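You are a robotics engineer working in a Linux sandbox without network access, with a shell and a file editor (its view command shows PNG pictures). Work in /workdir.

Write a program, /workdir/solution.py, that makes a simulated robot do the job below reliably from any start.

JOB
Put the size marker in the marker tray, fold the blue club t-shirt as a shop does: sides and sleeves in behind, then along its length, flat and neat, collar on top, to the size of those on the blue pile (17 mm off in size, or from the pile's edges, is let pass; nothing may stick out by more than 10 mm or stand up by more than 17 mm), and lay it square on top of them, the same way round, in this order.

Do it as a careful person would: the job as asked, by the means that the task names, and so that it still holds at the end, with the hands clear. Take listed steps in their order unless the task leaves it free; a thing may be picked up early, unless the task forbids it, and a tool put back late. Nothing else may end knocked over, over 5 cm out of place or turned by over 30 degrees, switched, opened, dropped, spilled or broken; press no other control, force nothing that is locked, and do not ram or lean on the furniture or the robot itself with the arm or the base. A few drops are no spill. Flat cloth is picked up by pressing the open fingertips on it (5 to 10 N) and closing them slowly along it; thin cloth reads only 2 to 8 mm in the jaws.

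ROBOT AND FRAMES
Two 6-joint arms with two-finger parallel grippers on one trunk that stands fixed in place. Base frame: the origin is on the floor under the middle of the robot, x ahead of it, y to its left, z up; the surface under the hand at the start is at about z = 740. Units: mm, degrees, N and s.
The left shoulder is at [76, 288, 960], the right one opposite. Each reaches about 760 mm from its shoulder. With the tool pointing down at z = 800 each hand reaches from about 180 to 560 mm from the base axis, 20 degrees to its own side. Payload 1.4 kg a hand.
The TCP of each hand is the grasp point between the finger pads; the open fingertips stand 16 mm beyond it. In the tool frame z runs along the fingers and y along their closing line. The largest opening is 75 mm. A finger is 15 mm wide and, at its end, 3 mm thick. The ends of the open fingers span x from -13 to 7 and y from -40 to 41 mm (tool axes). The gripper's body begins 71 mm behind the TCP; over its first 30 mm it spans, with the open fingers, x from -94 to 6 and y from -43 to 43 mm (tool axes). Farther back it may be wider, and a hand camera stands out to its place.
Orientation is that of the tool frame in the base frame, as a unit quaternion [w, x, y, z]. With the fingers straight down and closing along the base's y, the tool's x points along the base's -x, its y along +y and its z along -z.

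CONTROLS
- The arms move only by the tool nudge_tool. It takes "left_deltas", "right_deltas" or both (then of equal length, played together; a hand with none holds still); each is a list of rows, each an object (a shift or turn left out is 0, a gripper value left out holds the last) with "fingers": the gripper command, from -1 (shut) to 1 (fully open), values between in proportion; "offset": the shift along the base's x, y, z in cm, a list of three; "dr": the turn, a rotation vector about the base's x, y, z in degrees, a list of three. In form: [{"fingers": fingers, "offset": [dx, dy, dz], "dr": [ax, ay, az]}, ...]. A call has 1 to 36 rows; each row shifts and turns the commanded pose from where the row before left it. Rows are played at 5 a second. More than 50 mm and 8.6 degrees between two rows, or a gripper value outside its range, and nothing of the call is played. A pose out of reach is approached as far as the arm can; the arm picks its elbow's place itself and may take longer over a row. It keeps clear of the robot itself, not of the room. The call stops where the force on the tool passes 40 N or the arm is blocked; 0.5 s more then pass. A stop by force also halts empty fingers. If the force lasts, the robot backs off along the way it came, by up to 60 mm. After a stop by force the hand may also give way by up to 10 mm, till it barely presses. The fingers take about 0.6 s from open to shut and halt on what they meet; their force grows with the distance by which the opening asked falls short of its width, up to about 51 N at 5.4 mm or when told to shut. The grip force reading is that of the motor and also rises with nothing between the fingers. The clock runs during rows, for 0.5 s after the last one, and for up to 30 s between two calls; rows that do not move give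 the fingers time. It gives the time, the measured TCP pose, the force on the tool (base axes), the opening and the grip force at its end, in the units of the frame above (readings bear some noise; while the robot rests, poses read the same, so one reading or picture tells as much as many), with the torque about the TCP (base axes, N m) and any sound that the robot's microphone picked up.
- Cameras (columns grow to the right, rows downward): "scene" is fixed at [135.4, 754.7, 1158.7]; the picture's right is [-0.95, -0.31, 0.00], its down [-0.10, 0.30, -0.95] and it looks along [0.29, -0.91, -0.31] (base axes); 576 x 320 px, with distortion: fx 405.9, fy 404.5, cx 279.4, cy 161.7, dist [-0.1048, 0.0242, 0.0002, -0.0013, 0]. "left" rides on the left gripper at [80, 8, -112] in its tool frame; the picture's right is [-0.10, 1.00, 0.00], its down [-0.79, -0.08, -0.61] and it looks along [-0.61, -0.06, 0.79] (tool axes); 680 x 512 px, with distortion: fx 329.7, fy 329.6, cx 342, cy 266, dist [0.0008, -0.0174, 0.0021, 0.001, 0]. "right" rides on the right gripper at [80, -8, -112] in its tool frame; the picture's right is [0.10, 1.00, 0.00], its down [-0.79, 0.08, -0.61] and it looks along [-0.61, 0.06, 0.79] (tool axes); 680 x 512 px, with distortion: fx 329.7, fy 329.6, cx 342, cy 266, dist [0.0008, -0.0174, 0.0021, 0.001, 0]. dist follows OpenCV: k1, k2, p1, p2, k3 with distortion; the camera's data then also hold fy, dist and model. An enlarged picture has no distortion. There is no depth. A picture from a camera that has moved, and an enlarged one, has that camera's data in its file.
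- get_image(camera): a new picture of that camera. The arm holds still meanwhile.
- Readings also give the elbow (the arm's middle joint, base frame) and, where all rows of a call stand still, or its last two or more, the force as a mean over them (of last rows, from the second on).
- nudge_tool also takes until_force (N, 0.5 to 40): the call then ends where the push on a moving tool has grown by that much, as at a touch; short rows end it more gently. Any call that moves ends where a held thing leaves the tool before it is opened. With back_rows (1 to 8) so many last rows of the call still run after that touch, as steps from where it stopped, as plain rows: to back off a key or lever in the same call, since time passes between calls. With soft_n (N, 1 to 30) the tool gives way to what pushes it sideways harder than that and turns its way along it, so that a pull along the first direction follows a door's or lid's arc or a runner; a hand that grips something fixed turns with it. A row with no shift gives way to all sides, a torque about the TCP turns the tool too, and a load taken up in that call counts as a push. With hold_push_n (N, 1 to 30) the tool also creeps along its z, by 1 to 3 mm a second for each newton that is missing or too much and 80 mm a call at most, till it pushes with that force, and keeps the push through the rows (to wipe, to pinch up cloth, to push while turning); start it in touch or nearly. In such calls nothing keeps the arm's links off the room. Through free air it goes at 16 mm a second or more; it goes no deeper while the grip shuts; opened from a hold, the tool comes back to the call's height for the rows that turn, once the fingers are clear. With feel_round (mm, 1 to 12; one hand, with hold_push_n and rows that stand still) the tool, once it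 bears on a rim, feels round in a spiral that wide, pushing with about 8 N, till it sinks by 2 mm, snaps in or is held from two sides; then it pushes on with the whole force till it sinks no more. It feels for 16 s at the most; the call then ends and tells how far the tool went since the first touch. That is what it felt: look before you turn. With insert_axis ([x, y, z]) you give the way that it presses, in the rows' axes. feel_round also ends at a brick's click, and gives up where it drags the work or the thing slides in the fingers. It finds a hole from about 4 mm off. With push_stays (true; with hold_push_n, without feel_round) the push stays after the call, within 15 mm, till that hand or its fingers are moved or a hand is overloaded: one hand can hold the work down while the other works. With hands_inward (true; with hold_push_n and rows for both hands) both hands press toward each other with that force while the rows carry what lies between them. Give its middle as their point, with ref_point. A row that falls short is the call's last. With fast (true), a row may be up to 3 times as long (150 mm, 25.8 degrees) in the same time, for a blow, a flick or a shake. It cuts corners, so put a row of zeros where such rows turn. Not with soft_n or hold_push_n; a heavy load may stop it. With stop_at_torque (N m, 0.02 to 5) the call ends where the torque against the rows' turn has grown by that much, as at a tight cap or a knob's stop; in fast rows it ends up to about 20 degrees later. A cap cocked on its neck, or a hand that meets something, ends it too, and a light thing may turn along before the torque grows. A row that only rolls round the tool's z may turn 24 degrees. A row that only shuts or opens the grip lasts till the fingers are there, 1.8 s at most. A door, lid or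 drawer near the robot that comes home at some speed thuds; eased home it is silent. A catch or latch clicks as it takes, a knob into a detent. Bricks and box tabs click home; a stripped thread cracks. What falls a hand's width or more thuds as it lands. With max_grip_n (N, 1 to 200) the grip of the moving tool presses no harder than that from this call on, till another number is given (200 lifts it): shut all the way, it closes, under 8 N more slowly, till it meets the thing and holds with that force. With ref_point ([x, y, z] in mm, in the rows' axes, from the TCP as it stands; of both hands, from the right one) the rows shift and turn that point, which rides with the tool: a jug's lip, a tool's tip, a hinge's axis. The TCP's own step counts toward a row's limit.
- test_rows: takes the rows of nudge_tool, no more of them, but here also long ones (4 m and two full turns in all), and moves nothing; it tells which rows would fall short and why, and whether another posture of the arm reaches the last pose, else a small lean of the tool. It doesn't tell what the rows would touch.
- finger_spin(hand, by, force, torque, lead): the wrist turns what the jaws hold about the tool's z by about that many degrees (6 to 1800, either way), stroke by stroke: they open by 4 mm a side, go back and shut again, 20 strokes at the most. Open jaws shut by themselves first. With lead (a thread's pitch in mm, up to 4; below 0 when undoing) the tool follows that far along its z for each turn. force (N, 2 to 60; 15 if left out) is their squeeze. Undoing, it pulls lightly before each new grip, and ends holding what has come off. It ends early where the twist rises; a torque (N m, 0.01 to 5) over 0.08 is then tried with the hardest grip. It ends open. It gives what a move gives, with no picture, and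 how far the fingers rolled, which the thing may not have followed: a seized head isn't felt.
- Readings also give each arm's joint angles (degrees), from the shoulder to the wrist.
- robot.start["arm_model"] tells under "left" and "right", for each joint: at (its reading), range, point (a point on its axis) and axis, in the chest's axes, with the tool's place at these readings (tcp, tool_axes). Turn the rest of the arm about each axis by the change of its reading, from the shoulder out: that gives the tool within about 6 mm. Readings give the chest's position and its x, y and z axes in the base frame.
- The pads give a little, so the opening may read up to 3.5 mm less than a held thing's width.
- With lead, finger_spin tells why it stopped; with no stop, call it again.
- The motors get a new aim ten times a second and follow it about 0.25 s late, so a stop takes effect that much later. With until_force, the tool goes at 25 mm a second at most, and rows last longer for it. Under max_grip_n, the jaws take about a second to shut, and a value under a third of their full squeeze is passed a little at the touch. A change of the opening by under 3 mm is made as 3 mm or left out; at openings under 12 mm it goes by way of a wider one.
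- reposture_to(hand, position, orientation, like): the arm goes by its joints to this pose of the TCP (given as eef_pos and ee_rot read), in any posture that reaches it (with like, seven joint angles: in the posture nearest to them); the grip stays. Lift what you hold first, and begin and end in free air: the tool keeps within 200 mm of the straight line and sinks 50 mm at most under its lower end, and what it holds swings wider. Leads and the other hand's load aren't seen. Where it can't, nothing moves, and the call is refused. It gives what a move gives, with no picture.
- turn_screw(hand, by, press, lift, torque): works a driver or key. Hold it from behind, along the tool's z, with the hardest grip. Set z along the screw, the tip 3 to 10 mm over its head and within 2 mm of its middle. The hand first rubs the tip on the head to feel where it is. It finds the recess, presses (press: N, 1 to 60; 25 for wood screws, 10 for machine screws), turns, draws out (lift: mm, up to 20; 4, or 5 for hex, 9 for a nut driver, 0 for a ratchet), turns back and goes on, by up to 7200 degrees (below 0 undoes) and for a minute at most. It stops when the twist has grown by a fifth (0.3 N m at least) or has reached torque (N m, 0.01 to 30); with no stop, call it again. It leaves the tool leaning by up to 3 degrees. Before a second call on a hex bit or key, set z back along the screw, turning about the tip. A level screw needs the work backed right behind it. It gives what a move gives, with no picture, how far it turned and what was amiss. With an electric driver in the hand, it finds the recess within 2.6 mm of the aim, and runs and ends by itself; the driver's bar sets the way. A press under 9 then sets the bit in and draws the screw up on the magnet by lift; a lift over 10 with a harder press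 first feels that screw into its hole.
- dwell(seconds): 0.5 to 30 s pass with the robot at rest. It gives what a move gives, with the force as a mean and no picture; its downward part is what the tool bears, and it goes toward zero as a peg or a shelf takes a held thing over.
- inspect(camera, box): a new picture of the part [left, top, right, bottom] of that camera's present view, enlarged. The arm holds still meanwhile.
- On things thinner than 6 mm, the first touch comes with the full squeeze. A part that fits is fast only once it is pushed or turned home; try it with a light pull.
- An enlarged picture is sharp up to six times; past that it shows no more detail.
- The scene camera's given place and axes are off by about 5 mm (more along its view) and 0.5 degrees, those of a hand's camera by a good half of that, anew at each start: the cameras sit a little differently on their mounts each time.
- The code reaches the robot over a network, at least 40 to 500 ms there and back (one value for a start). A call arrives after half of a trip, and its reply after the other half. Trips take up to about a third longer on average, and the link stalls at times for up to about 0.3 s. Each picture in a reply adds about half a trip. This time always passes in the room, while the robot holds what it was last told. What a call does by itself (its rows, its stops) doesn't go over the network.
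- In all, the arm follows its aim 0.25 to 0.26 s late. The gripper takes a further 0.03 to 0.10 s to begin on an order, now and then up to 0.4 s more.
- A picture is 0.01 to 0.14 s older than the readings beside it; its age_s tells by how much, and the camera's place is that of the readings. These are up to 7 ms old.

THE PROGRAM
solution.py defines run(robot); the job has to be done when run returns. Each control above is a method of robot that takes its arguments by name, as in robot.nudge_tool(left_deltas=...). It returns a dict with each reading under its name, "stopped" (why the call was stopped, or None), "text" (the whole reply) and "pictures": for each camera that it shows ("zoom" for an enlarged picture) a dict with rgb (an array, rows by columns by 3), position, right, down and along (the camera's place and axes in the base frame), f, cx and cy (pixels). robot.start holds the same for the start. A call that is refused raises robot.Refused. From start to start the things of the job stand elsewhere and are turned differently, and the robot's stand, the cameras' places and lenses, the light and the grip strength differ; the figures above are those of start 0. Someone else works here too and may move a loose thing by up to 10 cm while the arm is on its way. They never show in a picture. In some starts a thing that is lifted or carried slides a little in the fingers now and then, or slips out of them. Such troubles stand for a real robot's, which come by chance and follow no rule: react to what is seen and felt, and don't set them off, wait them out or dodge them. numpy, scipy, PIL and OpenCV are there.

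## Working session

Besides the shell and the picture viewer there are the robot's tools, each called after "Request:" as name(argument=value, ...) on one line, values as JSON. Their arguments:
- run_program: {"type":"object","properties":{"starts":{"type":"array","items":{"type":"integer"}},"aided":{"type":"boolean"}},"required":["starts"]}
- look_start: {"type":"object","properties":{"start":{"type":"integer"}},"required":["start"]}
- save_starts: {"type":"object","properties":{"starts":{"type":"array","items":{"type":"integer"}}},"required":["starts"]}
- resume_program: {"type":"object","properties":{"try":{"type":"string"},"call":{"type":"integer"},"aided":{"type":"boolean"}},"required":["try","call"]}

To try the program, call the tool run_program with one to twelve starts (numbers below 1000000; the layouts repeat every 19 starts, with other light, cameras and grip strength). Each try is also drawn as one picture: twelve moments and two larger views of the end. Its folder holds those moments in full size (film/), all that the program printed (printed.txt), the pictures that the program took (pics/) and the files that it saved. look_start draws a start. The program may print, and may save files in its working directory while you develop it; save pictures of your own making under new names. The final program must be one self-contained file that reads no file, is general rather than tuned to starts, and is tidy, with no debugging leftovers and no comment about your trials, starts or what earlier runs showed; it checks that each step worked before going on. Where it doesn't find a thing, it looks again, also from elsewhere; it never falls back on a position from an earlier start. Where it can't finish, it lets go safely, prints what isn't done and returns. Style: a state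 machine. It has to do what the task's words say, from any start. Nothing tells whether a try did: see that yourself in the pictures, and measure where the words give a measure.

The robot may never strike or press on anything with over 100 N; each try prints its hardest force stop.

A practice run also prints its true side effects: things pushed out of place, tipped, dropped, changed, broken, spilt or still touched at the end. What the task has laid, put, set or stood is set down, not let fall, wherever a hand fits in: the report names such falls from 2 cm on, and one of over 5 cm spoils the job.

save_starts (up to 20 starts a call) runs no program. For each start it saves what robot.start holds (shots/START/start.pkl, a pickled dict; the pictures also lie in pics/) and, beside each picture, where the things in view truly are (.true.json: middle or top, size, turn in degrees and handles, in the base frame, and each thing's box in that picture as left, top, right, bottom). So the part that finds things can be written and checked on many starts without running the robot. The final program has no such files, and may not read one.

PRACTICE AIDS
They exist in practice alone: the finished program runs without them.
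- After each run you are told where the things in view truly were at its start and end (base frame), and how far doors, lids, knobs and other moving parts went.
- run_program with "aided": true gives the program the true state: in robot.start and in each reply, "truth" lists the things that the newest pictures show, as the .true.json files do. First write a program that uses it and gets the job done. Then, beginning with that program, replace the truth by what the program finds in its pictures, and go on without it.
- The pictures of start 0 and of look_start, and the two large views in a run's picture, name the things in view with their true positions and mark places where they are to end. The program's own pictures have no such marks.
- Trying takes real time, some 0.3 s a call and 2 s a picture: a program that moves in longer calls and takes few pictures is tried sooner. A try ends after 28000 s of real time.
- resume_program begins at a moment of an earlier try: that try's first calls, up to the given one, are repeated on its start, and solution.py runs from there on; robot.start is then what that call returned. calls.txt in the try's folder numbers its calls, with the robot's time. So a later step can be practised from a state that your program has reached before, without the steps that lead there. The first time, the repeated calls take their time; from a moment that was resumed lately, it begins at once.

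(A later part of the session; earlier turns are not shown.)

```bash
cd /workdir; cat part2.py devkit.py ops2.py
```

```text
# ---------------------------------------------------------------- surveying

# Looks at the flat shirt for the left hand, mirrored for the right one:
# mm short of its middle, mm aside, height, degrees of spin, least lean and sideways tilt.
SURVEY = [(100, 60, 1000, 0, 6, 25), (0, 75, 880, 80, 0, 0), (150, -60, 875, 20, 16, 25), (100, 0, 875, -60, 0, 25),
          (150, 75, 875, -60, 16, -25), (0, 0, 930, 0, 0, -25)]


def survey_pose(arm, middle, short, aside, height, spin, lean, tilt):
    mirror, way = np.sign(arm.base[1]), bearing(middle - arm.base)
    radius = np.clip(np.linalg.norm((middle - arm.base)[:2]) - short, 330, 440)
    tip = arm.base * [1, 1, 0] + radius * toward(way) + mirror * aside * toward(way + 90) + height * UP
    return Pose(tip, turn(mirror * tilt * toward(way)) @ arm.reaching(tip, way + mirror * spin, lean, spare=14).axes)


def rest_pose(arm):
    tip = arm.base * [1, 1, 0] + [270, 0, 1000]
    return arm.reaching(tip, 0)


def sight(view, shirt):
    """The camera fixed on the flat shirt's outline, or None."""
    fix = fix_camera(view, shirt)
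    if fix is None or fix.share < 0.7:
        other = fix_camera(view, match_shirt([view])[0])
        if other is not None and (fix is None or other.share > fix.share):
            fix = other
    return fix if fix is not None and fix.share > 0.55 else None


def survey(rig):
    pictures = rig.state["pictures"]
    views = [rig.hand_view(hand, pictures[hand]) for hand in HANDS]
    shirt, score = match_shirt(views + [View(pictures["scene"])])
    sightings = [(view, fix) for view in views if (fix := sight(view, shirt))]
    if sightings:
        shirt, _ = rig.calibrate(sightings, shirt)
    for hand, other in (HANDS, HANDS[::-1]):
        rig.move({other: rest_pose(rig.arms[other])}, openings={other: 75})
        for look in SURVEY:
            rig.move({hand: survey_pose(rig.arms[hand], shirt.at(0, 0), *look)}, openings={hand: 75})
            view = rig.look(hand)
            views.append(view)
            if fix := sight(view, shirt):
                sightings.append((view, fix))
                shirt, misfit = rig.calibrate(sightings, shirt)
            log("survey", hand, fix and round(fix.share, 2), np.array(shirt))
    log("misfit", misfit)
    for view in views:
        view.centre, view.axes = rig.camera(view, rig.arms[view.hand].errors)
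    return shirt, views


def watch_pose(arm, target, facing=0.0, height=1020.0):
    """A pose from which the hand camera has the target in the free part of its picture."""
    best = (-np.inf, None)
    for lean in sorted(range(-32, 50, 4), key=abs):
        axes = tool_axes(facing, lean, facing)
        camera_height = height + (axes @ ([80, 0, -112] - TIP))[2] - target[2]
        camera = target - camera_height * np.tan(np.radians(19 + lean)) * toward(facing) + camera_height * UP
        pose = Pose(camera - axes @ ([80, 0, -112] - TIP), axes)
        spare = arm.solve(pose)[1]
        if spare > 10:
            return pose
        best = max(best, (spare, pose), key=lambda item: item[0])
    return best[1]


def fit_shirt(edges, shirt, doubt=(100, 100, 30), fold_doubt=(10, 40)):
    """Moves the shirt and its folds onto the edges seen; also gives each edge point's distance from the result."""
    points, normals = edges
    frame, folds = shirt.frame, np.array(shirt.folds, float).reshape(-1, 2)
    prior = 12 / np.r_[doubt, np.tile(fold_doubt, len(folds))]
    moved = np.zeros(len(prior))
    for reach in (30, 20, 14, 10, 7, 5, 4, 3, 3):
        model, outward, owners = visible_edges(folds)
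        local = frame.local(points)
        tree = cKDTree(np.c_[model, 20 * outward])
        distance, nearest = tree.query(np.c_[local, 20 * normals @ turn(frame.yaw * UP)[:2, :2]])
        normal, offset = outward[nearest], local - model[nearest]
        weight = (distance < 4 * reach + 10) / (1 + (offset ** 2).sum(1) / reach ** 2)
        slopes = np.c_[normal, np.radians(local[:, 0] * normal[:, 1] - local[:, 1] * normal[:, 0])]
        for index in range(len(folds)):
            slopes = np.c_[slopes, (owners[nearest] == index)[:, None] * np.c_[slopes[:, 2], np.ones(len(local))]]
        step = np.linalg.lstsq(np.vstack([slopes * weight[:, None], np.diag(prior)]),
                               np.r_[(offset * normal).sum(1) * weight, -prior * moved], rcond=None)[0]
        moved += step
        frame, folds = frame.moved(*step[:3]), folds + step[3:].reshape(-1, 2)
    return Shirt(frame, folds), np.linalg.norm(offset, axis=1)

# ---------------------------------------------------------------- dev only
import time, pickle, os
np.set_printoptions(precision=1, suppress=True, linewidth=200)
_log = open('log.txt', 'a')
def log(*a):
    _log.write(' '.join(str(x) for x in a) + '\n'); _log.flush()
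def truth(r, name):
    return ([o for o in r.get('truth') or [] if o['name'] == name] + [None])[0]
def shirt_truth(sh):
    c=np.array(sh['own_corners'])[:,:2]; v=(c[0]-c[1])+(c[3]-c[2]); return Frame(*c.mean(0),bearing(v)-90).moved(226-173.5)
class Spy:
    def __init__(s, r): s.r = r; s.start = r.start; s.Refused = r.Refused; s.n = 0; s.m = ''; s.tag = ''; s.rig=None; s.seen={}
    def __getattr__(s, k):
        def f(**kw):
            t = time.time(); r = getattr(s.r, k)(**kw); s.n += 1
            for o in r.get('truth') or []: s.seen[o['name']]=o
            if 'left_eef_pos' in r:
                msg = f"{s.n} [{s.tag}] t={r['time_s']} rt={time.time()-t:.0f} {(r['stopped'] or '')[:70]}"
                old=s.rig.state; s.rig.state=r
                for h in HANDS:
                    if h + '_deltas' in kw: msg += f" | {h[0]} {s.rig.pose(h).tip} F{np.round(r[h+'_ft_force']).astype(int)} w{r[h+'_gripper_width']} g{r[h+'_grip_force']}"
                s.rig.state=old
                log(msg)
                for l in r['text'].split('\n'):
                    if not (l.startswith(('left_', 'right_', 'chest', 'time_s', 'stopped in')) or 'allow a turn' in l or 'stops so far' in l): log('     !', l[:170])
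            o = truth(r, 'blue club t-shirt')
            if o:
                m = '   truth ' + ' '.join(f"{k}={np.array(v).astype(int).tolist() if k!='lies_open' else v}" for k, v in o.items() if k not in ('name', 'corners', 'box'))
                if m != s.m: log(m)
                s.m = m
            return r
        return f
def begin(robot):
    spy = Spy(robot); rig = Rig(spy); spy.rig = rig
    if 'left_eef_pos' not in robot.start: rig.state = spy.dwell(seconds=0.5)
    return rig
def key(rig):
    p = rig.robot.r.get_image(camera='scene')['pictures']['scene']
    return '/workdir/tmp/state_%d_%d_%d.pkl' % tuple(int(round(x * 10)) for x in p['position'])
def calibrated(rig):
    k = rig.key = key(rig)
    if os.path.exists(k):
        d = pickle.load(open(k, 'rb')); shirt = Frame(*d['shirt']).moved(226)
        for h in HANDS: rig.arms[h].errors = d[h]
    else:
        shirt, views = survey(rig)
        pickle.dump(dict(shirt=tuple(shirt.moved(-226)), **{h: rig.arms[h].errors for h in HANDS}), open(k, 'wb'))
    for h in HANDS: log(h, rig.arms[h].errors)
    o = truth(rig.robot.start, 'blue club t-shirt')
    log('shirt', np.array(shirt), o and np.array(shirt) - shirt_truth(o))
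    return shirt
def check(rig, ways, n=5):
    at = {h: rig.pose(h) for h in HANDS}; m = [999] * 4
    ways = {h: w if isinstance(w, list) else [w] for h, w in ways.items()}
    for goals in zip(*ways.values()):
        goals = {**at, **dict(zip(ways, goals))}
        for t in np.arange(1, n + 1) / n:
            P = {h: blend(at[h], goals[h], t) for h in HANDS}; B = {h: rig.arms[h].balls(P[h]) for h in HANDS}
            m = np.minimum(m, [rig.arms[h].solve(P[h])[1] for h in HANDS] + [gap_between(*B.values()), min(gap_to_stand(b) for b in B.values())])
        at = goals
    return m
def go(rig, tag, ways, **kw):
    rig.robot.tag = tag; m = check(rig, ways)
    if (m < [2, 2, 25, 15]).any(): log('   tight', tag, m)
    return rig.move(ways, **kw)
def plan_view(views, frame=Frame(0, 0, 0), xr=(150, 850), yr=(-500, 500), z=746, s=1.0):
    G = grid_on(frame, np.arange(xr[1], xr[0], -s), np.arange(yr[1], yr[0], -s), z); out = np.zeros(G.shape, np.float32); W = np.zeros(G.shape[:2], np.float32) + 1e-9
    for v in views:
        d = v.centre - G; w = (d[..., 2] / np.linalg.norm(d, axis=2)) ** 12 * v.sample(cv2.erode(v.clear, np.ones((3, 3)), borderValue=0).astype(np.float32), G)
        out += v.sample(v.rgb, G) * w[..., None]; W += w
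    im = (255 * (out / W[..., None] / 255) ** .7).astype(np.uint8)
    for x in range(-1000, 1000, 100):
        if xr[0] < x <= xr[1]: r = int((xr[1] - x) / s); im[r, ::4] = 255; cv2.putText(im, str(x), (2, r - 2), 0, 0.4, (255, 0, 0), 1)
        if yr[0] < x <= yr[1]: c = int((yr[1] - x) / s); im[::4, c] = 255; cv2.putText(im, str(x), (c + 2, 12), 0, 0.4, (255, 0, 0), 1)
    return im
def overview(rig, middle, name=None, apart=125, facing=22):
    ways = {h: watch_pose(rig.arms[h], np.array([middle[0], middle[1] + m * (apart-55), 745.]), -m * facing) for h, m in zip(HANDS, (1, -1))}
    go(rig, 'look', ways, openings={h: 75 for h in HANDS})
    views = [rig.look(h) for h in HANDS]
    if name: cv2.imwrite(name + '.png', plan_view(views, xr=(150, 750), yr=(int(middle[1]) - 350, int(middle[1]) + 350))[..., ::-1])
    return views
HEMS=[(273,130),(199,141),(180,131),(254,152),(284,60),(198,173),(248,86),(246,115),(208,-145),(270,134),(236,49),(261,35),(295,79),(220,49),(302,13),(279,53),(246,162),(242,65),(240,80)]
TRAYS=[(555,-275),(555,-275),(505,-275),(555,-325),(605,-375),(505,-275),(505,-275),(555,-325),(505,-525),(555,-325),(555,-325),(555,-325),(555,-325),(505,-325),(605,-375),(555,-325),(555,-275),(555,-325),(555,-325)]
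def layout(shirt):
    shirt=shirt.moved(-226)
    return int(np.argmin([np.hypot(shirt.x-x,shirt.y-y) for x,y in HEMS]))
def lifted(pose, dz): return Pose(pose.tip + dz * UP, pose.axes)
def on_table(pose): return lifted(pose, 6 * abs(pose.axes[2, 0]))
def zoom(rig, p, half=60):
    v = rig.sv = getattr(rig, 'sv', None) or rig.look('scene'); u = v.project(np.array([p]))[0]
    x, y = np.clip(u[0], half, 576 - half), np.clip(u[1], half * .56, 320 - half * .56)
    rig.robot.inspect(camera='scene', box=[int(x - half), int(y - half * .55), int(x + half), int(y + half * .55)])
def each(f): return {h: f(h, m) for h, m in zip(HANDS, (1, -1))}
def run_ways(rig, tag, ws, **kw): return go(rig, tag, {h: [w[h] for w in ws] for h in ws[0]}, **kw)
def descend(rig, poses, widths, last=3):
    run_ways(rig, 'above', [eased(rig, {h: lifted(p, z) for h, p in poses.items()}) for z in (70, 24)], openings=widths)
    go(rig, 'near', {h: lifted(p, last) for h, p in poses.items()}, step=12)
    log('    aim', *[(poses[h].tip, rig.pose(h).tip - poses[h].tip) for h in poses])
STILL = {'offset': [0, 0, 0]}
def pinch(rig, widths, push=7, n=4, wait=6, axis=False):
    rows = {h: [STILL] * wait + [{'fingers': finger_command(w)} for w in np.linspace(widths[h], 0, n + 1)[1:]] for h in widths}
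    rig.robot.tag = f'pinch {widths} push{push} n{n} wait{wait}'
    rig.play(rows, hold_push_n=push, **({'insert_axis': [0, 0, -1]} if axis else {}))
def variant():
    for k in range(100):
        try: os.close(os.open('/workdir/tmp/claim_%d' % k, os.O_CREAT | os.O_EXCL)); log('VARIANT', k); return k
        except FileExistsError: pass
def both_edges(views, z): return tuple(np.vstack(x) for x in zip(*[edges_on(v, z) for v in views]))
def find(rig, guess, z, name=None):
    views = overview(rig, guess.frame.at(0, 0), name); fits = []
    E = both_edges(views, z); g, _ = fit_shirt(E, guess, fold_doubt=(3, 10))
    for v in views:
        sh, d = fit_shirt(edges_on(v, z), g); fits.append(sh); log('   ', v.hand, np.array(sh.frame), sh.folds.ravel(), round((d < 4).sum() / max((d < 25).sum(), 1), 2), (d < 4).sum())
    sh = Shirt(Frame(*np.mean([f.frame for f in fits], 0)), np.mean([f.folds for f in fits], 0)); log('found', name, np.array(sh.frame), sh.folds.ravel(), 'off', np.array(sh.frame) - guess.frame)
    return sh
def aim(rig, shirt, poses, widths, z=743, hover=70):
    go(rig, 'hover', eased(rig, {h: lifted(p, hover) for h, p in poses.items()}), openings=widths); out = {}
    for h, p in poses.items():
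        pts, nor = edges_on(rig.look(h), z); near = np.linalg.norm(pts - p.tip[:2], axis=1) < 130
        sh, d = fit_shirt((pts[near], nor[near]), shirt, doubt=(10, 10, .3), fold_doubt=(.01, .01))
        fix = np.r_[sh.frame.world(shirt.frame.local(p.tip)) - p.tip[:2], 0]; log('    hover', h, fix, near.sum(), (d < 3).sum())
        out[h] = Pose(p.tip + fix * (np.linalg.norm(fix) < 20), p.axes)
    go(rig, 'above', {h: lifted(p, 24) for h, p in out.items()})
    go(rig, 'near', {h: lifted(p, 3) for h, p in out.items()}, step=12)
    log('    aim', *[(out[h].tip, rig.pose(h).tip - out[h].tip) for h in out])
    return out
def grab(rig, shirt, P, w, z=743, push=7):
    W = {h: w for h in P}
    for k in range(3):
        aim(rig, shirt, P, W, z); pinch(rig, W, push, 3, 6)
        if min(rig.opening(h) for h in P) > 1: return True
        log('MISSED'); rig.play({h: [{'fingers': finger_command(w)}] for h in P})
    raise Trouble('missed')
def slide2(rig, c0, c1, spots, width, facing, push=4, step=12, stretch=0, z0=743):
    def at(t, z):
        F = Frame(*(np.array(c0) + t * (np.array(c1) - c0))); u = np.subtract(spots['left'], spots['right']); u = u / np.linalg.norm(u) * stretch * t / 2
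        out = {}
        for h, m in zip(HANDS, (1, -1)):
            p = F.at(*(spots[h] + m * u), z); f = F.yaw + facing[h]; b = bearing(p - rig.arms[h].base)
            out[h] = rig.arms[h].reaching(p, f, heading=f if abs(wrapped(f - b)) < 90 else f + 180, spare=10)
        return out
    descend(rig, at(0, z0), {h: width for h in spots}, last=1)
    rig.robot.tag = 'slide'; ws = [at(t, z0) for t in np.linspace(0, 1, 7)[1:]]; ways = {h: [w[h] for w in ws] for h in spots}; log('   check', check(rig, ways))
    rows = rig.rows_along(ways, step)
    rig.play({h: [STILL] * 6 + rows[h] + [STILL] for h in rows}, hold_push_n=push)
    log('   slid', *[rig.pose(h).tip - ws[-1][h].tip for h in HANDS])
    go(rig, 'up', {h: lifted(rig.pose(h), 40) for h in spots}, step=20)
def line_poses(rig, F, span, z):
    out = {}
    for h, m in zip(HANDS, (1, -1)):
        f = F.yaw - 180 if h == 'left' else F.yaw; p = F.at(m * span / 2, 0, z)
        for lean in range(0, 60, 3):
            P = Pose(p, tool_axes(f, lean, F.yaw - 90))
            if rig.arms[h].solve(P)[1] > 6: break
        out[h] = P
    return out
def under(rig, shirt, side, W, w=36, h=185, drag=0, pull=8, SL=186, SH=-214, step=18, skew=0):
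    F = shirt.frame.moved((SL + SH) / 2, side * W, skew); span = SL - SH
    grab(rig, shirt, line_poses(rig, F, span, 743), w)
    l, r = rig.pose('left').tip, rig.pose('right').tip; F = Frame(*((l + r) / 2)[:2], bearing(l - r)); span = np.linalg.norm(l - r)
    def at(d, z, p=pull): return line_poses(rig, F.moved(0, -side * d), span + p, 743 + z)
    run_ways(rig, 'lift', [at(10, 25), at(70, 85), at(h - 5, h)], step=step + 4)
    run_ways(rig, 'lay', [at(h - 35, h - 20), at(70 - drag * .5, 85), at(20 - drag * .8, 30, pull / 2), at(8 - drag, 10, 0)], step=step)
    rig.robot.tag = 'open'; rig.play(each(lambda h, m: [{'fingers': finger_command(22)}] * 2))
    run_ways(rig, 'off', [at(-3 - drag, 30, 0), at(-8 - drag, 80, 0)], step=15)
    return Shirt(shirt.frame.moved(0, side * (drag + 10)), list(shirt.folds) + [(side * 90 + skew, W)])
def halve(rig, shirt, w=40, inset=16, S0=0, h=245, pull=6, kind='R', push=7, drag=0):
    (a1, w1), (a2, w2) = shirt.folds[:2]; F = shirt.frame.moved(S0, (w1 - w2) / 2, (a1 + a2) / 2); half = (w1 + w2) / 2 - inset
    def at(d, z, p=pull, t=0):
        if kind == 'E': return each(lambda h, m: rig.arms[h].reaching(F.at(d, m * (half + p / 2), 745 + z), F.yaw, heading=F.yaw))
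        return each(lambda h, m: on_table(Pose(F.at(d, m * (half + p / 2), 745 + z), turn(t * toward(F.yaw - 90)) @ tool_axes(F.yaw - m * 90, 30 if m > 0 else 16, F.yaw - m * 90))))
    grab(rig, shirt, at(0, 0, 0), w, 748, push); rig.look('left'); rig.look('right')
    run_ways(rig, 'lift', [at(0, 30), at(20, 120, t=10), at(45, h, t=24)], step=20); rig.look('scene'); rig.look('left'); rig.look('right')
    run_ways(rig, 'lay', [at(15, h - 30, t=20), at(-90, 105, t=8), at(-150 - drag, 35), at(-170 - drag, 12, 0)], step=16); rig.look('scene')
    rig.robot.tag = 'open'; rig.play(each(lambda h, m: [{'fingers': finger_command(26)}] * 2))
    run_ways(rig, 'off', [at(-178 - drag, 40, 0), at(-180 - drag, 90, 0)], step=15)
    return Shirt(shirt.frame.moved(-175 - drag), list(shirt.folds) + [(180, -S0)])
def carry(rig, shirt, pile, w=44, deep=18, h=240, push=7, tilt=12):
    (a1, w1), (a2, w2), (a3, w3) = shirt.folds; A = rig.arms['right']
    F = shirt.frame.moved(-w3, (w1 - w2) / 2, (a1 + a2) / 2)
    go(rig, 'park', {'left': rest_pose(rig.arms['left'])})
    m = max((90, -90), key=lambda f: min(A.solve(Pose(pile.at(-100, 0, 815), tool_axes(pile.yaw + f, tilt, pile.yaw)))[1], A.solve(Pose(F.at(deep, 0), tool_axes(F.yaw + f)))[1]))
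    grab(rig, shirt, {'right': Pose(F.at(deep, 0, 748), tool_axes(F.yaw + m))}, w, 750, push); rig.look('right')
    def at(G, d, z, t): return {'right': Pose(G.at(d, 0, z), tool_axes(G.yaw + m, t, G.yaw))}
    run_ways(rig, 'lift', [at(F, deep + 10, 780, 0), at(F, 110, 880, 10), at(F.moved(0, -50), 125, 802 + h, 32)], step=20); rig.look('scene')
    run_ways(rig, 'over', [at(pile, 118, 802 + h, 28)], step=18); rig.look('scene'); rig.look('right')
    run_ways(rig, 'lay', [at(pile, 95, 802 + h - 30, 24), at(pile, -20, 905, tilt), at(pile, -85, 840, tilt), at(pile, -114 + 12, 818, tilt)], step=16); rig.look('scene'); rig.look('right')
    rig.robot.tag = 'open'; rig.play({'right': [{'fingers': finger_command(30)}] * 2})
    run_ways(rig, 'off', [at(pile, -112, 845, tilt), at(pile, -112, 900, 0)], step=15)
def marker_to_tray(rig, marker, tray):
    A = rig.arms['right']; go(rig, 'park', {'left': rest_pose(rig.arms['left'])})
    f = max((90, -90), key=lambda f: A.solve(Pose(marker.at(0, 0, 807), tool_axes(marker.yaw + f, 20, marker.yaw + f)))[1])
    P = Pose(marker.at(0, 0, 808), tool_axes(marker.yaw + f, 20, marker.yaw + f)); descend(rig, {'right': P}, {'right': 62}, last=0)
    rig.play({'right': [{'fingers': -1}]}, max_grip_n=20); Q = Pose(tray.at(0, 0, 751), tool_axes(0, 20, 0))
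    go(rig, 'carry', {'right': [lifted(P, 50), lifted(Q, 110), lifted(Q, 25)]}); go(rig, 'set', {'right': Q}, step=12)
    rig.play({'right': [{'fingers': finger_command(58)}]}, max_grip_n=200); go(rig, 'up', {'right': lifted(Q, 90)})
def pile_view(rig, pile, name):
    go(rig, 'look', {'right': watch_pose(rig.arms['right'], pile.at(0, 0, 810), 0, 1040)}, openings={'right': 75}); v = rig.look('right')
    cv2.imwrite(name + '.png', plan_view([v], pile, (-180, 180), (-180, 180), 812, .6)[..., ::-1]); zoom(rig, pile.at(0, 0, 800), 60)
```

```bash
cd /workdir; cat ops5.py ops6.py ops7.py e16.py e17.py
```

```text
import json
from scipy import optimize
def setup(robot):
    rig=begin(robot); S=calibrated(rig); L=layout(S)
    things=[o for c in ['scene','left','right'] for o in json.load(open(f'/workdir/shots/{L}/pics/000_{c}.true.json'))['things']]
    T=shirt_truth([o for o in things if o['name']=='blue club t-shirt'][0])
    rig.mine=lambda p: S.world(T.local(np.array(p,float))); rig.dyaw=S.yaw-T.yaw
    rig.frame_of=lambda o: Frame(*rig.mine(o['centre']),o['yaw']+90+rig.dyaw)
    rig.S,rig.L,rig.edge,rig.left_edge=S,L,TRAYS[L][0]-380,TRAYS[L][1]+775
    rig.pile=rig.frame_of(max([o for o in things if o['name']=='folded club t-shirt'],key=lambda o:o['centre'][2]))
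    rig.wall=rig.mine((330,TRAYS[L][1]-175))[1]; rig.tray=Frame(*rig.mine(TRAYS[L]),0)
    for o in things: rig.robot.seen.setdefault(o['name'],o)
    return rig
def do_marker(rig):
    rig.look('scene'); marker_to_tray(rig,rig.frame_of(rig.robot.seen['size marker']),rig.tray)
def nip2(rig, widths, push=8):
    pinch(rig, widths, push, 4, 7, axis=True)
    if rig.state['stopped']: rig.robot.tag='reclose'; rig.play({h: [{'fingers': -1}] for h in widths})
def outward(arm, tip, axes, spare=5):
    return pitched(arm, tip, axes, bearing(np.array(tip)-arm.base), 0, spare)
def eased(rig, wanted, spare=6, gap=14):
    """The poses nearest in turn to those wanted that the arms can take side by side."""
    hands = list(wanted)
    def poses(v): return {h: Pose(wanted[h].tip, turn(v[3*i:3*i+3]) @ wanted[h].axes) for i, h in enumerate(hands)}
    def faults(v):
        P = poses(v); B = {h: rig.arms[h].balls(P[h]) for h in hands}; out = []
        for h in hands:
            out += [spare - rig.arms[h].solve(P[h])[1], (20 - gap_to_stand(B[h])) / 3, (rig.wall + 15 - (B[h][:, 1] - B[h][:, 3]).min()) / 3]
        if len(hands) == 2: out.append((gap - gap_between(*B.values())) / 3)
        return np.maximum(out, 0)
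    v = np.zeros(3 * len(hands))
    if faults(v).any(): v = optimize.least_squares(lambda v: np.r_[v / 12, faults(v)], v, x_scale=10, max_nfev=30, xtol=1e-3, ftol=1e-3).x
    if np.abs(v).max() > 8: log('     eased', v, faults(v).max().round(1))
    return poses(v)
def end_views(rig, F, z, name):
    go(rig, 'look', {'left': rest_pose(rig.arms['left'])})
    top_view(rig, F, 'v'+name, z+20); side_view(rig, F, 's'+name, z+10)
def carry2(rig, F, pile, kind, half=98, push=10):
    xp, t, w, along = {1: (48, half-32, 52, 1), 2: (70, half-26, 56, 1), 3: (62, half-35, 50, 0), 4: (62, half-19, 50, 0), 6: (0, half-25, 50, 0)}[kind]
    def at(G, d, z, pitch, t):
        def one(h, m):
            axes = tool_axes(G.yaw-m*90, 22, G.yaw-m*90) if along else tool_axes(G.yaw, 4, G.yaw-m*90)
            return Pose(G.at(d, m*t, z), turn(pitch*toward(G.yaw-90))@axes)
        return eased(rig, each(one))
    P = at(F, xp, 755, 0, t); descend(rig, P, {h: w for h in HANDS}); nip2(rig, {h: w for h in HANDS}, push)
    t = np.linalg.norm(rig.pose('left').tip-rig.pose('right').tip)/2+2; L = xp+114-(20 if along else 0); top = 802; log('span', 2*t); x0 = -102
    if kind == 6:
        run_ways(rig, 'lift', [at(F, 0, 800, 0, t), at(F, 0, 930, 0, t)], step=18); rig.look('scene')
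        run_ways(rig, 'lay', [at(pile, 30, 930, 0, t), at(pile, 0, 822, 0, t)], step=15); end = 0
    else:
        pitch = 20 if along else 40; end = xp
        run_ways(rig, 'lift', [at(F, xp-4, 785, 4, t), at(F, xp-55, 870, pitch*.6, t), at(F, -95, top+L+30, pitch, t)], step=18); rig.look('scene')
        run_ways(rig, 'over', [at(pile, x0, top+L+30, pitch, t), at(pile, x0, top+L+8, pitch, t)], step=18); rig.look('scene')
        run_ways(rig, 'lay', [at(pile, x0+L*np.sin(a)*k, top+18+(L-14)*np.cos(a)*k, pitch*np.cos(a), t) for a, k in zip(np.radians([20, 45, 70]), (.97, .95, .95))]+[at(pile, end, top+20, 0, t-2)], step=14)
    rig.robot.tag = 'open'; rig.play(each(lambda h, m: [{'fingers': finger_command(w*.7)}] * 2))
    run_ways(rig, 'off', [at(pile, end+(8 if kind == 2 else 0), top+45, 0, t+(6 if kind in (4, 6) else 0)), at(pile, end, top+110, 0, t+10)], step=15)
def pair(rig, F, d, t, z, lean, pitch=0):
    return eased(rig, each(lambda h, m: Pose(F.at(d, m*t, z), turn(pitch*toward(F.yaw-90)) @ tool_axes(F.yaw-m*90, lean, F.yaw-m*90))))
def line_of(shirt, s):
    (a1, w1), (a2, w2) = shirt.folds[:2]; t1 = (w1 - s*np.cos(np.radians(a1)))/np.sin(np.radians(a1)); t2 = (w2 - s*np.cos(np.radians(a2)))/np.sin(np.radians(a2))
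    return shirt.frame.moved(s, (t1+t2)/2, (a1+a2)/2), (t1-t2)/2
def take(rig, shirt, s, inset, w=40, push=10):
    F, half = line_of(shirt, s); t = half-inset; lean = np.interp(t, [35, 50, 70], [38, 30, 20]); W = {h: w for h in HANDS}
    aim(rig, shirt, pair(rig, F, 0, t, 750, lean), W, 749); nip2(rig, W, push)
    l, r = rig.pose('left').tip, rig.pose('right').tip; log('span', 2*t, np.linalg.norm(l-r))
    if min(rig.opening(h) for h in HANDS) < 1.3: raise Trouble('missed')
    return Frame(*((l+r)/2)[:2], F.yaw), max(t, np.linalg.norm(l-r)/2), lean
def leave(rig, F, d, t, z, lean, w=26, back=8):
    rig.robot.tag = 'open'; rig.play(each(lambda h, m: [{'fingers': finger_command(w)}] * 2))
    run_ways(rig, 'off', [pair(rig, F, d-back, t+8, z+28, lean), pair(rig, F, d-back, t+25, z+80, lean)], step=15)
def halveK(rig, shirt, inset=45, S0=-10, h=240, fwd=45):
    F, t, lean = take(rig, shirt, S0, inset)
    def at(d, z, pitch=0, p=1.5): return pair(rig, F, d, t+p, 745+z, lean, pitch)
    run_ways(rig, 'lift', [at(0, 30), at(fwd*.45, 120, 8), at(fwd, h, 16)], step=20); rig.look('scene')
    run_ways(rig, 'lay', [at(fwd-30, h-30, 14), at(fwd-135, 105, 6), at(fwd-195, 40), at(fwd-215, 16, 0, 0)], step=16)
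    leave(rig, F, fwd-215, t, 761, lean)
    return F.moved(fwd-215+98)
def halveB(rig, shirt, sp=105, inset=42, fwd=-40):
    F, t, lean = take(rig, shirt, sp, inset, 44, 12); H = 226+sp; h1 = 227-sp+30; G = F.moved(fwd-105)
    def at(d, z, pitch=0, p=1.5): return pair(rig, G, d, t+p, 745+z, lean, pitch)
    run_ways(rig, 'lift', [at(105-fwd, 30), at(105-fwd*.3, 150, 12), at(112, H+12, 25)], step=22); rig.look('scene')
    run_ways(rig, 'lay', [at(80, H-35, 20), at(-45, h1+20, 5), at(-30, h1), at(88, h1, 10)], step=18); rig.look('scene')
    run_ways(rig, 'lay', [at(75, h1-35, 8), at(sp-113+25, 62), at(sp-113, 34, 0, 0)], step=14); rig.look('scene')
    leave(rig, G, sp-113, t, 779, lean, 44, 0)
    return G
def halveT(rig, shirt, inset=35, L1=85):
    F, t, lean = take(rig, shirt, -226+L1, inset)
    def at(d, z, pitch=0, p=1.5): return pair(rig, F, d, t+p, 745+z, lean, pitch)
    run_ways(rig, 'tuck', [at(0, 30), at(25, L1+12), at(5, L1-15), at(-45, 40), at(-62, 16, 0, 0)], step=16)
    leave(rig, F, -62, t, 761, lean); rig.look('scene')
    n = rig.mine(rig.robot.seen['blue club t-shirt']['neck']); shirt = Shirt(shirt.frame.moved(*(shirt.frame.local(n)-[211, 0])), shirt.folds); side_view(rig, shirt.frame.moved(-60), 's4')
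    hem = shirt.frame.local(rig.mine(np.array(rig.robot.seen['blue club t-shirt']['own_corners'])[:2])); log('hem', hem.ravel())
    F, t, lean = take(rig, shirt, -10, inset); e = hem[:, 0].mean()+10-205
    run_ways(rig, 'roll', [at(-5, 30), at(-60, 100), at(e+125, 125), at(e+80, 95)], step=16); rig.look('scene')
    run_ways(rig, 'roll', [at(e+20, 40), at(e, 16, 0, 0)], step=14)
    leave(rig, F, e, t, 761, lean)
    return F.moved(e+98)
def slide3(rig, frames, spots, facing, z0=746, push=4, step=12, stretch=5):
    u = np.subtract(spots['left'], spots['right']); u = u/np.linalg.norm(u)*stretch/2
    def at(F, k):
        def one(h, m):
            p = F.at(*(spots[h]+m*u*k), z0); f = F.yaw+facing[h]; b = bearing(p-rig.arms[h].base)
            return rig.arms[h].reaching(p, f, heading=f if abs(wrapped(f-b)) < 90 else f+180, spare=10)
        return each(one)
    descend(rig, at(frames[0], 0), {h: 40 for h in HANDS}, last=1); ws = []
    for a, b in zip(frames, frames[1:]): ws += [Frame(*(np.array(a)+t*(np.array(b)-a))) for t in np.linspace(0, 1, 5)[1:]]
    ws = [at(F, (i+1)/len(ws)) for i, F in enumerate(ws)]; ways = {h: [w[h] for w in ws] for h in HANDS}; log('   check', check(rig, ways))
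    rows = rig.rows_along(ways, step); rig.robot.tag = 'slide'
    rig.play({h: [STILL]*6+rows[h]+[STILL] for h in rows}, hold_push_n=push, insert_axis=[0, 0, -1])
    log('   slid', *[rig.pose(h).tip-ws[-1][h].tip for h in HANDS])
    go(rig, 'up', {h: lifted(rig.pose(h), 40) for h in spots}, step=20)
def make_strip(rig, W=86, skew=1.5, total=168, skew2=-2):
    go(rig,'rest',{h:rest_pose(rig.arms[h]) for h in HANDS})
    goal=Frame(rig.edge+275,min(max(rig.pile.y+95+290,80),rig.left_edge-270),90)
    slide3(rig,[rig.S,goal],{'left':np.array((150,100)),'right':np.array((-170,-110))},{'left':-40,'right':-20},743,stretch=8)
    sh=find(rig,Shirt(goal._replace(yaw=85),[]),743,'v1')
    sh=under(rig,sh,1,W,drag=sh.frame.at(0,W)[0]-max(295,rig.edge+70),skew=skew)
    sh=find(rig,sh,747,'v2')
    sh=under(rig,sh,-1,total-sh.folds[0][1],h=168,skew=sh.folds[0][0]-90+skew2)
    return find(rig,sh,749,'v3')
def look_pose(arm, target, height=1000.0, off=15.0):
    """A pose from which the hand camera looks nearly straight down on the target."""
    way = bearing(target - arm.base); best = (np.inf, None)
    for spin in (0, 25, -25, 50, -50, 75, -75):
        for lean in (0, -8, 8, -16, 16, 24):
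            for z in (height, height - 40):
                axes = tool_axes(way + spin, lean, way + spin); mount = axes @ ([80, 0, -112] - TIP); up = z + mount[2] - target[2]
                pose = Pose(target - up * np.tan(np.radians(off + lean)) * toward(way + spin) + up * UP - mount, axes)
                cost = abs(spin) / 25 + abs(lean) / 8 + (height - z) / 20 + 3 * max(0, 9 - arm.solve(pose)[1])
                best = min(best, (cost, pose), key=lambda item: item[0])
    return best[1]
def top_view(rig, F, name, z=760, R=170):
    hand = 'right'; go(rig, 'look', {'left': rest_pose(rig.arms['left'])})
    go(rig, 'look', {hand: look_pose(rig.arms[hand], F.at(0, 0, z), z+250)}, openings={hand: 75}); v = rig.look(hand)
    im = plan_view([v], F, (-R, R), (-R, R), z, .6); c = int(R / .6); a, b = int(114.5 / .6), int(94.5 / .6); cv2.rectangle(im, (c - b, c - a), (c + b, c + a), (255, 255, 0), 1)
    cv2.imwrite(name + '.png', im[..., ::-1]); return v
def halveR(rig, shirt, h=150, fwd=40, step=14, inset=35, S0=-10, more=0):
    F, t, lean = take(rig, shirt, S0, inset); Lh = 226+S0-8
    def at(d, z, pitch=0, p=1.5): return pair(rig, F, d, t+p, 745+z, lean, pitch)
    foot = fwd-(Lh-h)-.3*h-more; a0 = np.arcsin(h/Lh)
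    run_ways(rig, 'lift', [at(0, 30), at(fwd*.4, h*.6, 6), at(fwd, h, 14)], step=20)
    rig.look('scene'); side_view(rig, F.moved(-20), 's4a', 800)
    arc = [at(foot-Lh*np.cos(a), max(Lh*np.sin(a), 16), 8*a/a0, 1.5*(a > 0)) for a in (a0, a0*.6, a0*.25, 0)]
    run_ways(rig, 'roll', arc, step=step); e = foot-Lh
    leave(rig, F, e, t, 761, lean)
    return F.moved(e+98)
def by_neck(rig, F):
    rig.look('scene'); n = rig.mine(rig.robot.seen['blue club t-shirt']['neck']); G = F.moved(*(F.local(n)-[98, 0])); log('packet', np.array(G), F.local(n))
    return G if np.hypot(G.x-F.x, G.y-F.y) < 90 else F
def corners(rig, F, d, t, z, delta, lean, pitch=0):
    return eased(rig, each(lambda h, m: Pose(F.at(d, m*t, z), turn(pitch*toward(F.yaw-90)) @ tool_axes(F.yaw+m*(delta-90), lean, F.yaw+m*(delta-90)))))
def hem_of(rig, F):
    rig.look('scene'); c = F.local(rig.mine(np.array(rig.robot.seen['blue club t-shirt']['own_corners']))); log('tips', c.ravel()); return c[:2, 0].mean()
def halveS(rig, shirt, delta=45, a=24, b=24, w=44, push=10, step=18):
    sp = 205-a; F, half = line_of(shirt, sp); t = half-b; W = {h: w for h in HANDS}
    lean = next(l for l in range(26, 60, 2) if all(rig.arms[h].solve(Pose(F.at(0, m*t, 760), tool_axes(F.yaw+m*(delta-90), l, F.yaw+m*(delta-90))))[1] > 8 for h, m in zip(HANDS, (1, -1)))); log('lean', lean)
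    aim(rig, shirt, corners(rig, F, 0, t, 749, delta, lean), W, 748); nip2(rig, W, push)
    l, r = rig.pose('left').tip, rig.pose('right').tip; log('span', 2*t, np.linalg.norm(l-r))
    if min(rig.opening(h) for h in HANDS) < 1.3: raise Trouble('missed')
    F = Frame(*((l+r)/2)[:2], F.yaw); t = max(t, np.linalg.norm(l-r)/2); L = 226+sp-6; xt = 505-F.x
    def at(d, z, pitch=0, p=1.5): return corners(rig, F, d, t+p, 741+z, delta, lean, pitch)
    run_ways(rig, 'lift', [at(-2, 35), at(xt*.25, 150, 5), at(xt*.65, 300, 15), at(xt, L+25, 25)], step=24)
    hem_of(rig, F); side_view(rig, F.moved(xt), 's4a', 830)
    run_ways(rig, 'lay', [at(xt-25, L-5, 22), at(xt-85, L-50, 14), at(xt-160, L-115, 6), at(xt-250, 200, 0)], step=step)
    hem = hem_of(rig, F); log('hem', hem-xt); side_view(rig, F.moved(xt-120), 's4b', 790)
    if not -70 < hem-xt < 40: hem = xt-20
    e = hem-(208-sp); R = sp+8; xf = e-R
    run_ways(rig, 'fold', [at(xf+R*np.sin(k)*q, 22+(R-8)*np.cos(k)*q, 0) for k, q in zip(np.radians([10, 35, 60, 78]), (.97, .95, .96, .98))]+[at(e, 20, 0, 0)], step=step)
    rig.robot.tag = 'open'; rig.play(each(lambda h, m: [{'fingers': finger_command(w*.65)}] * 2))
    run_ways(rig, 'off', [at(e+4, 45, 0, 4), at(e, 110, 0, 15)], step=15)
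    return F.moved(e+227-sp-114)
def run(robot):
    V=variant(); rig=setup(robot); kind='KBT'[V%3]; log('KIND',kind)
    sh=make_strip(rig,**(dict(W=86,skew=0,total=166,skew2=1) if kind=='K' else {}))
    goal=Frame({'K':max(455,rig.edge+235),'B':max(430,rig.edge+210),'T':545}[kind],20,2)
    slide3(rig,[sh.frame,Frame((sh.frame.x+goal.x)/2,sh.frame.y-10,30),goal],{'left':np.array((130 if kind!='T' else 70,35)),'right':np.array((-130 if kind!='T' else -170,-35))},{'left':-40,'right':-20})
    sh=find(rig,Shirt(goal._replace(yaw=6),sh.folds),749,'v4')
    F={'K':halveK,'B':halveB,'T':halveT}[kind](rig,sh)
    end_views(rig,F,740,'5')
def run(robot):
    V=variant(); rig=setup(robot); h,step=[(125,14),(150,14),(175,14),(125,30),(150,30),(175,30)][V%6]; log('KIND',f'R{h}/{step}')
    do_marker(rig)
    sh=make_strip(rig)
    goal=Frame(550,20,2)
    slide3(rig,[sh.frame,Frame((sh.frame.x+goal.x)/2,sh.frame.y-10,30),goal],{'left':np.array((70,35)),'right':np.array((-170,-35))},{'left':-40,'right':-20})
    sh=find(rig,Shirt(goal._replace(yaw=6),sh.folds),749,'v4')
    F=by_neck(rig,halveR(rig,sh,h,50 if h<140 else 40,step))
    end_views(rig,F,740,'5')
    go(rig,'rest',{h:rest_pose(rig.arms[h]) for h in HANDS})
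    carry2(rig,F,rig.pile,1)
    end_views(rig,rig.pile,802,'6')
```

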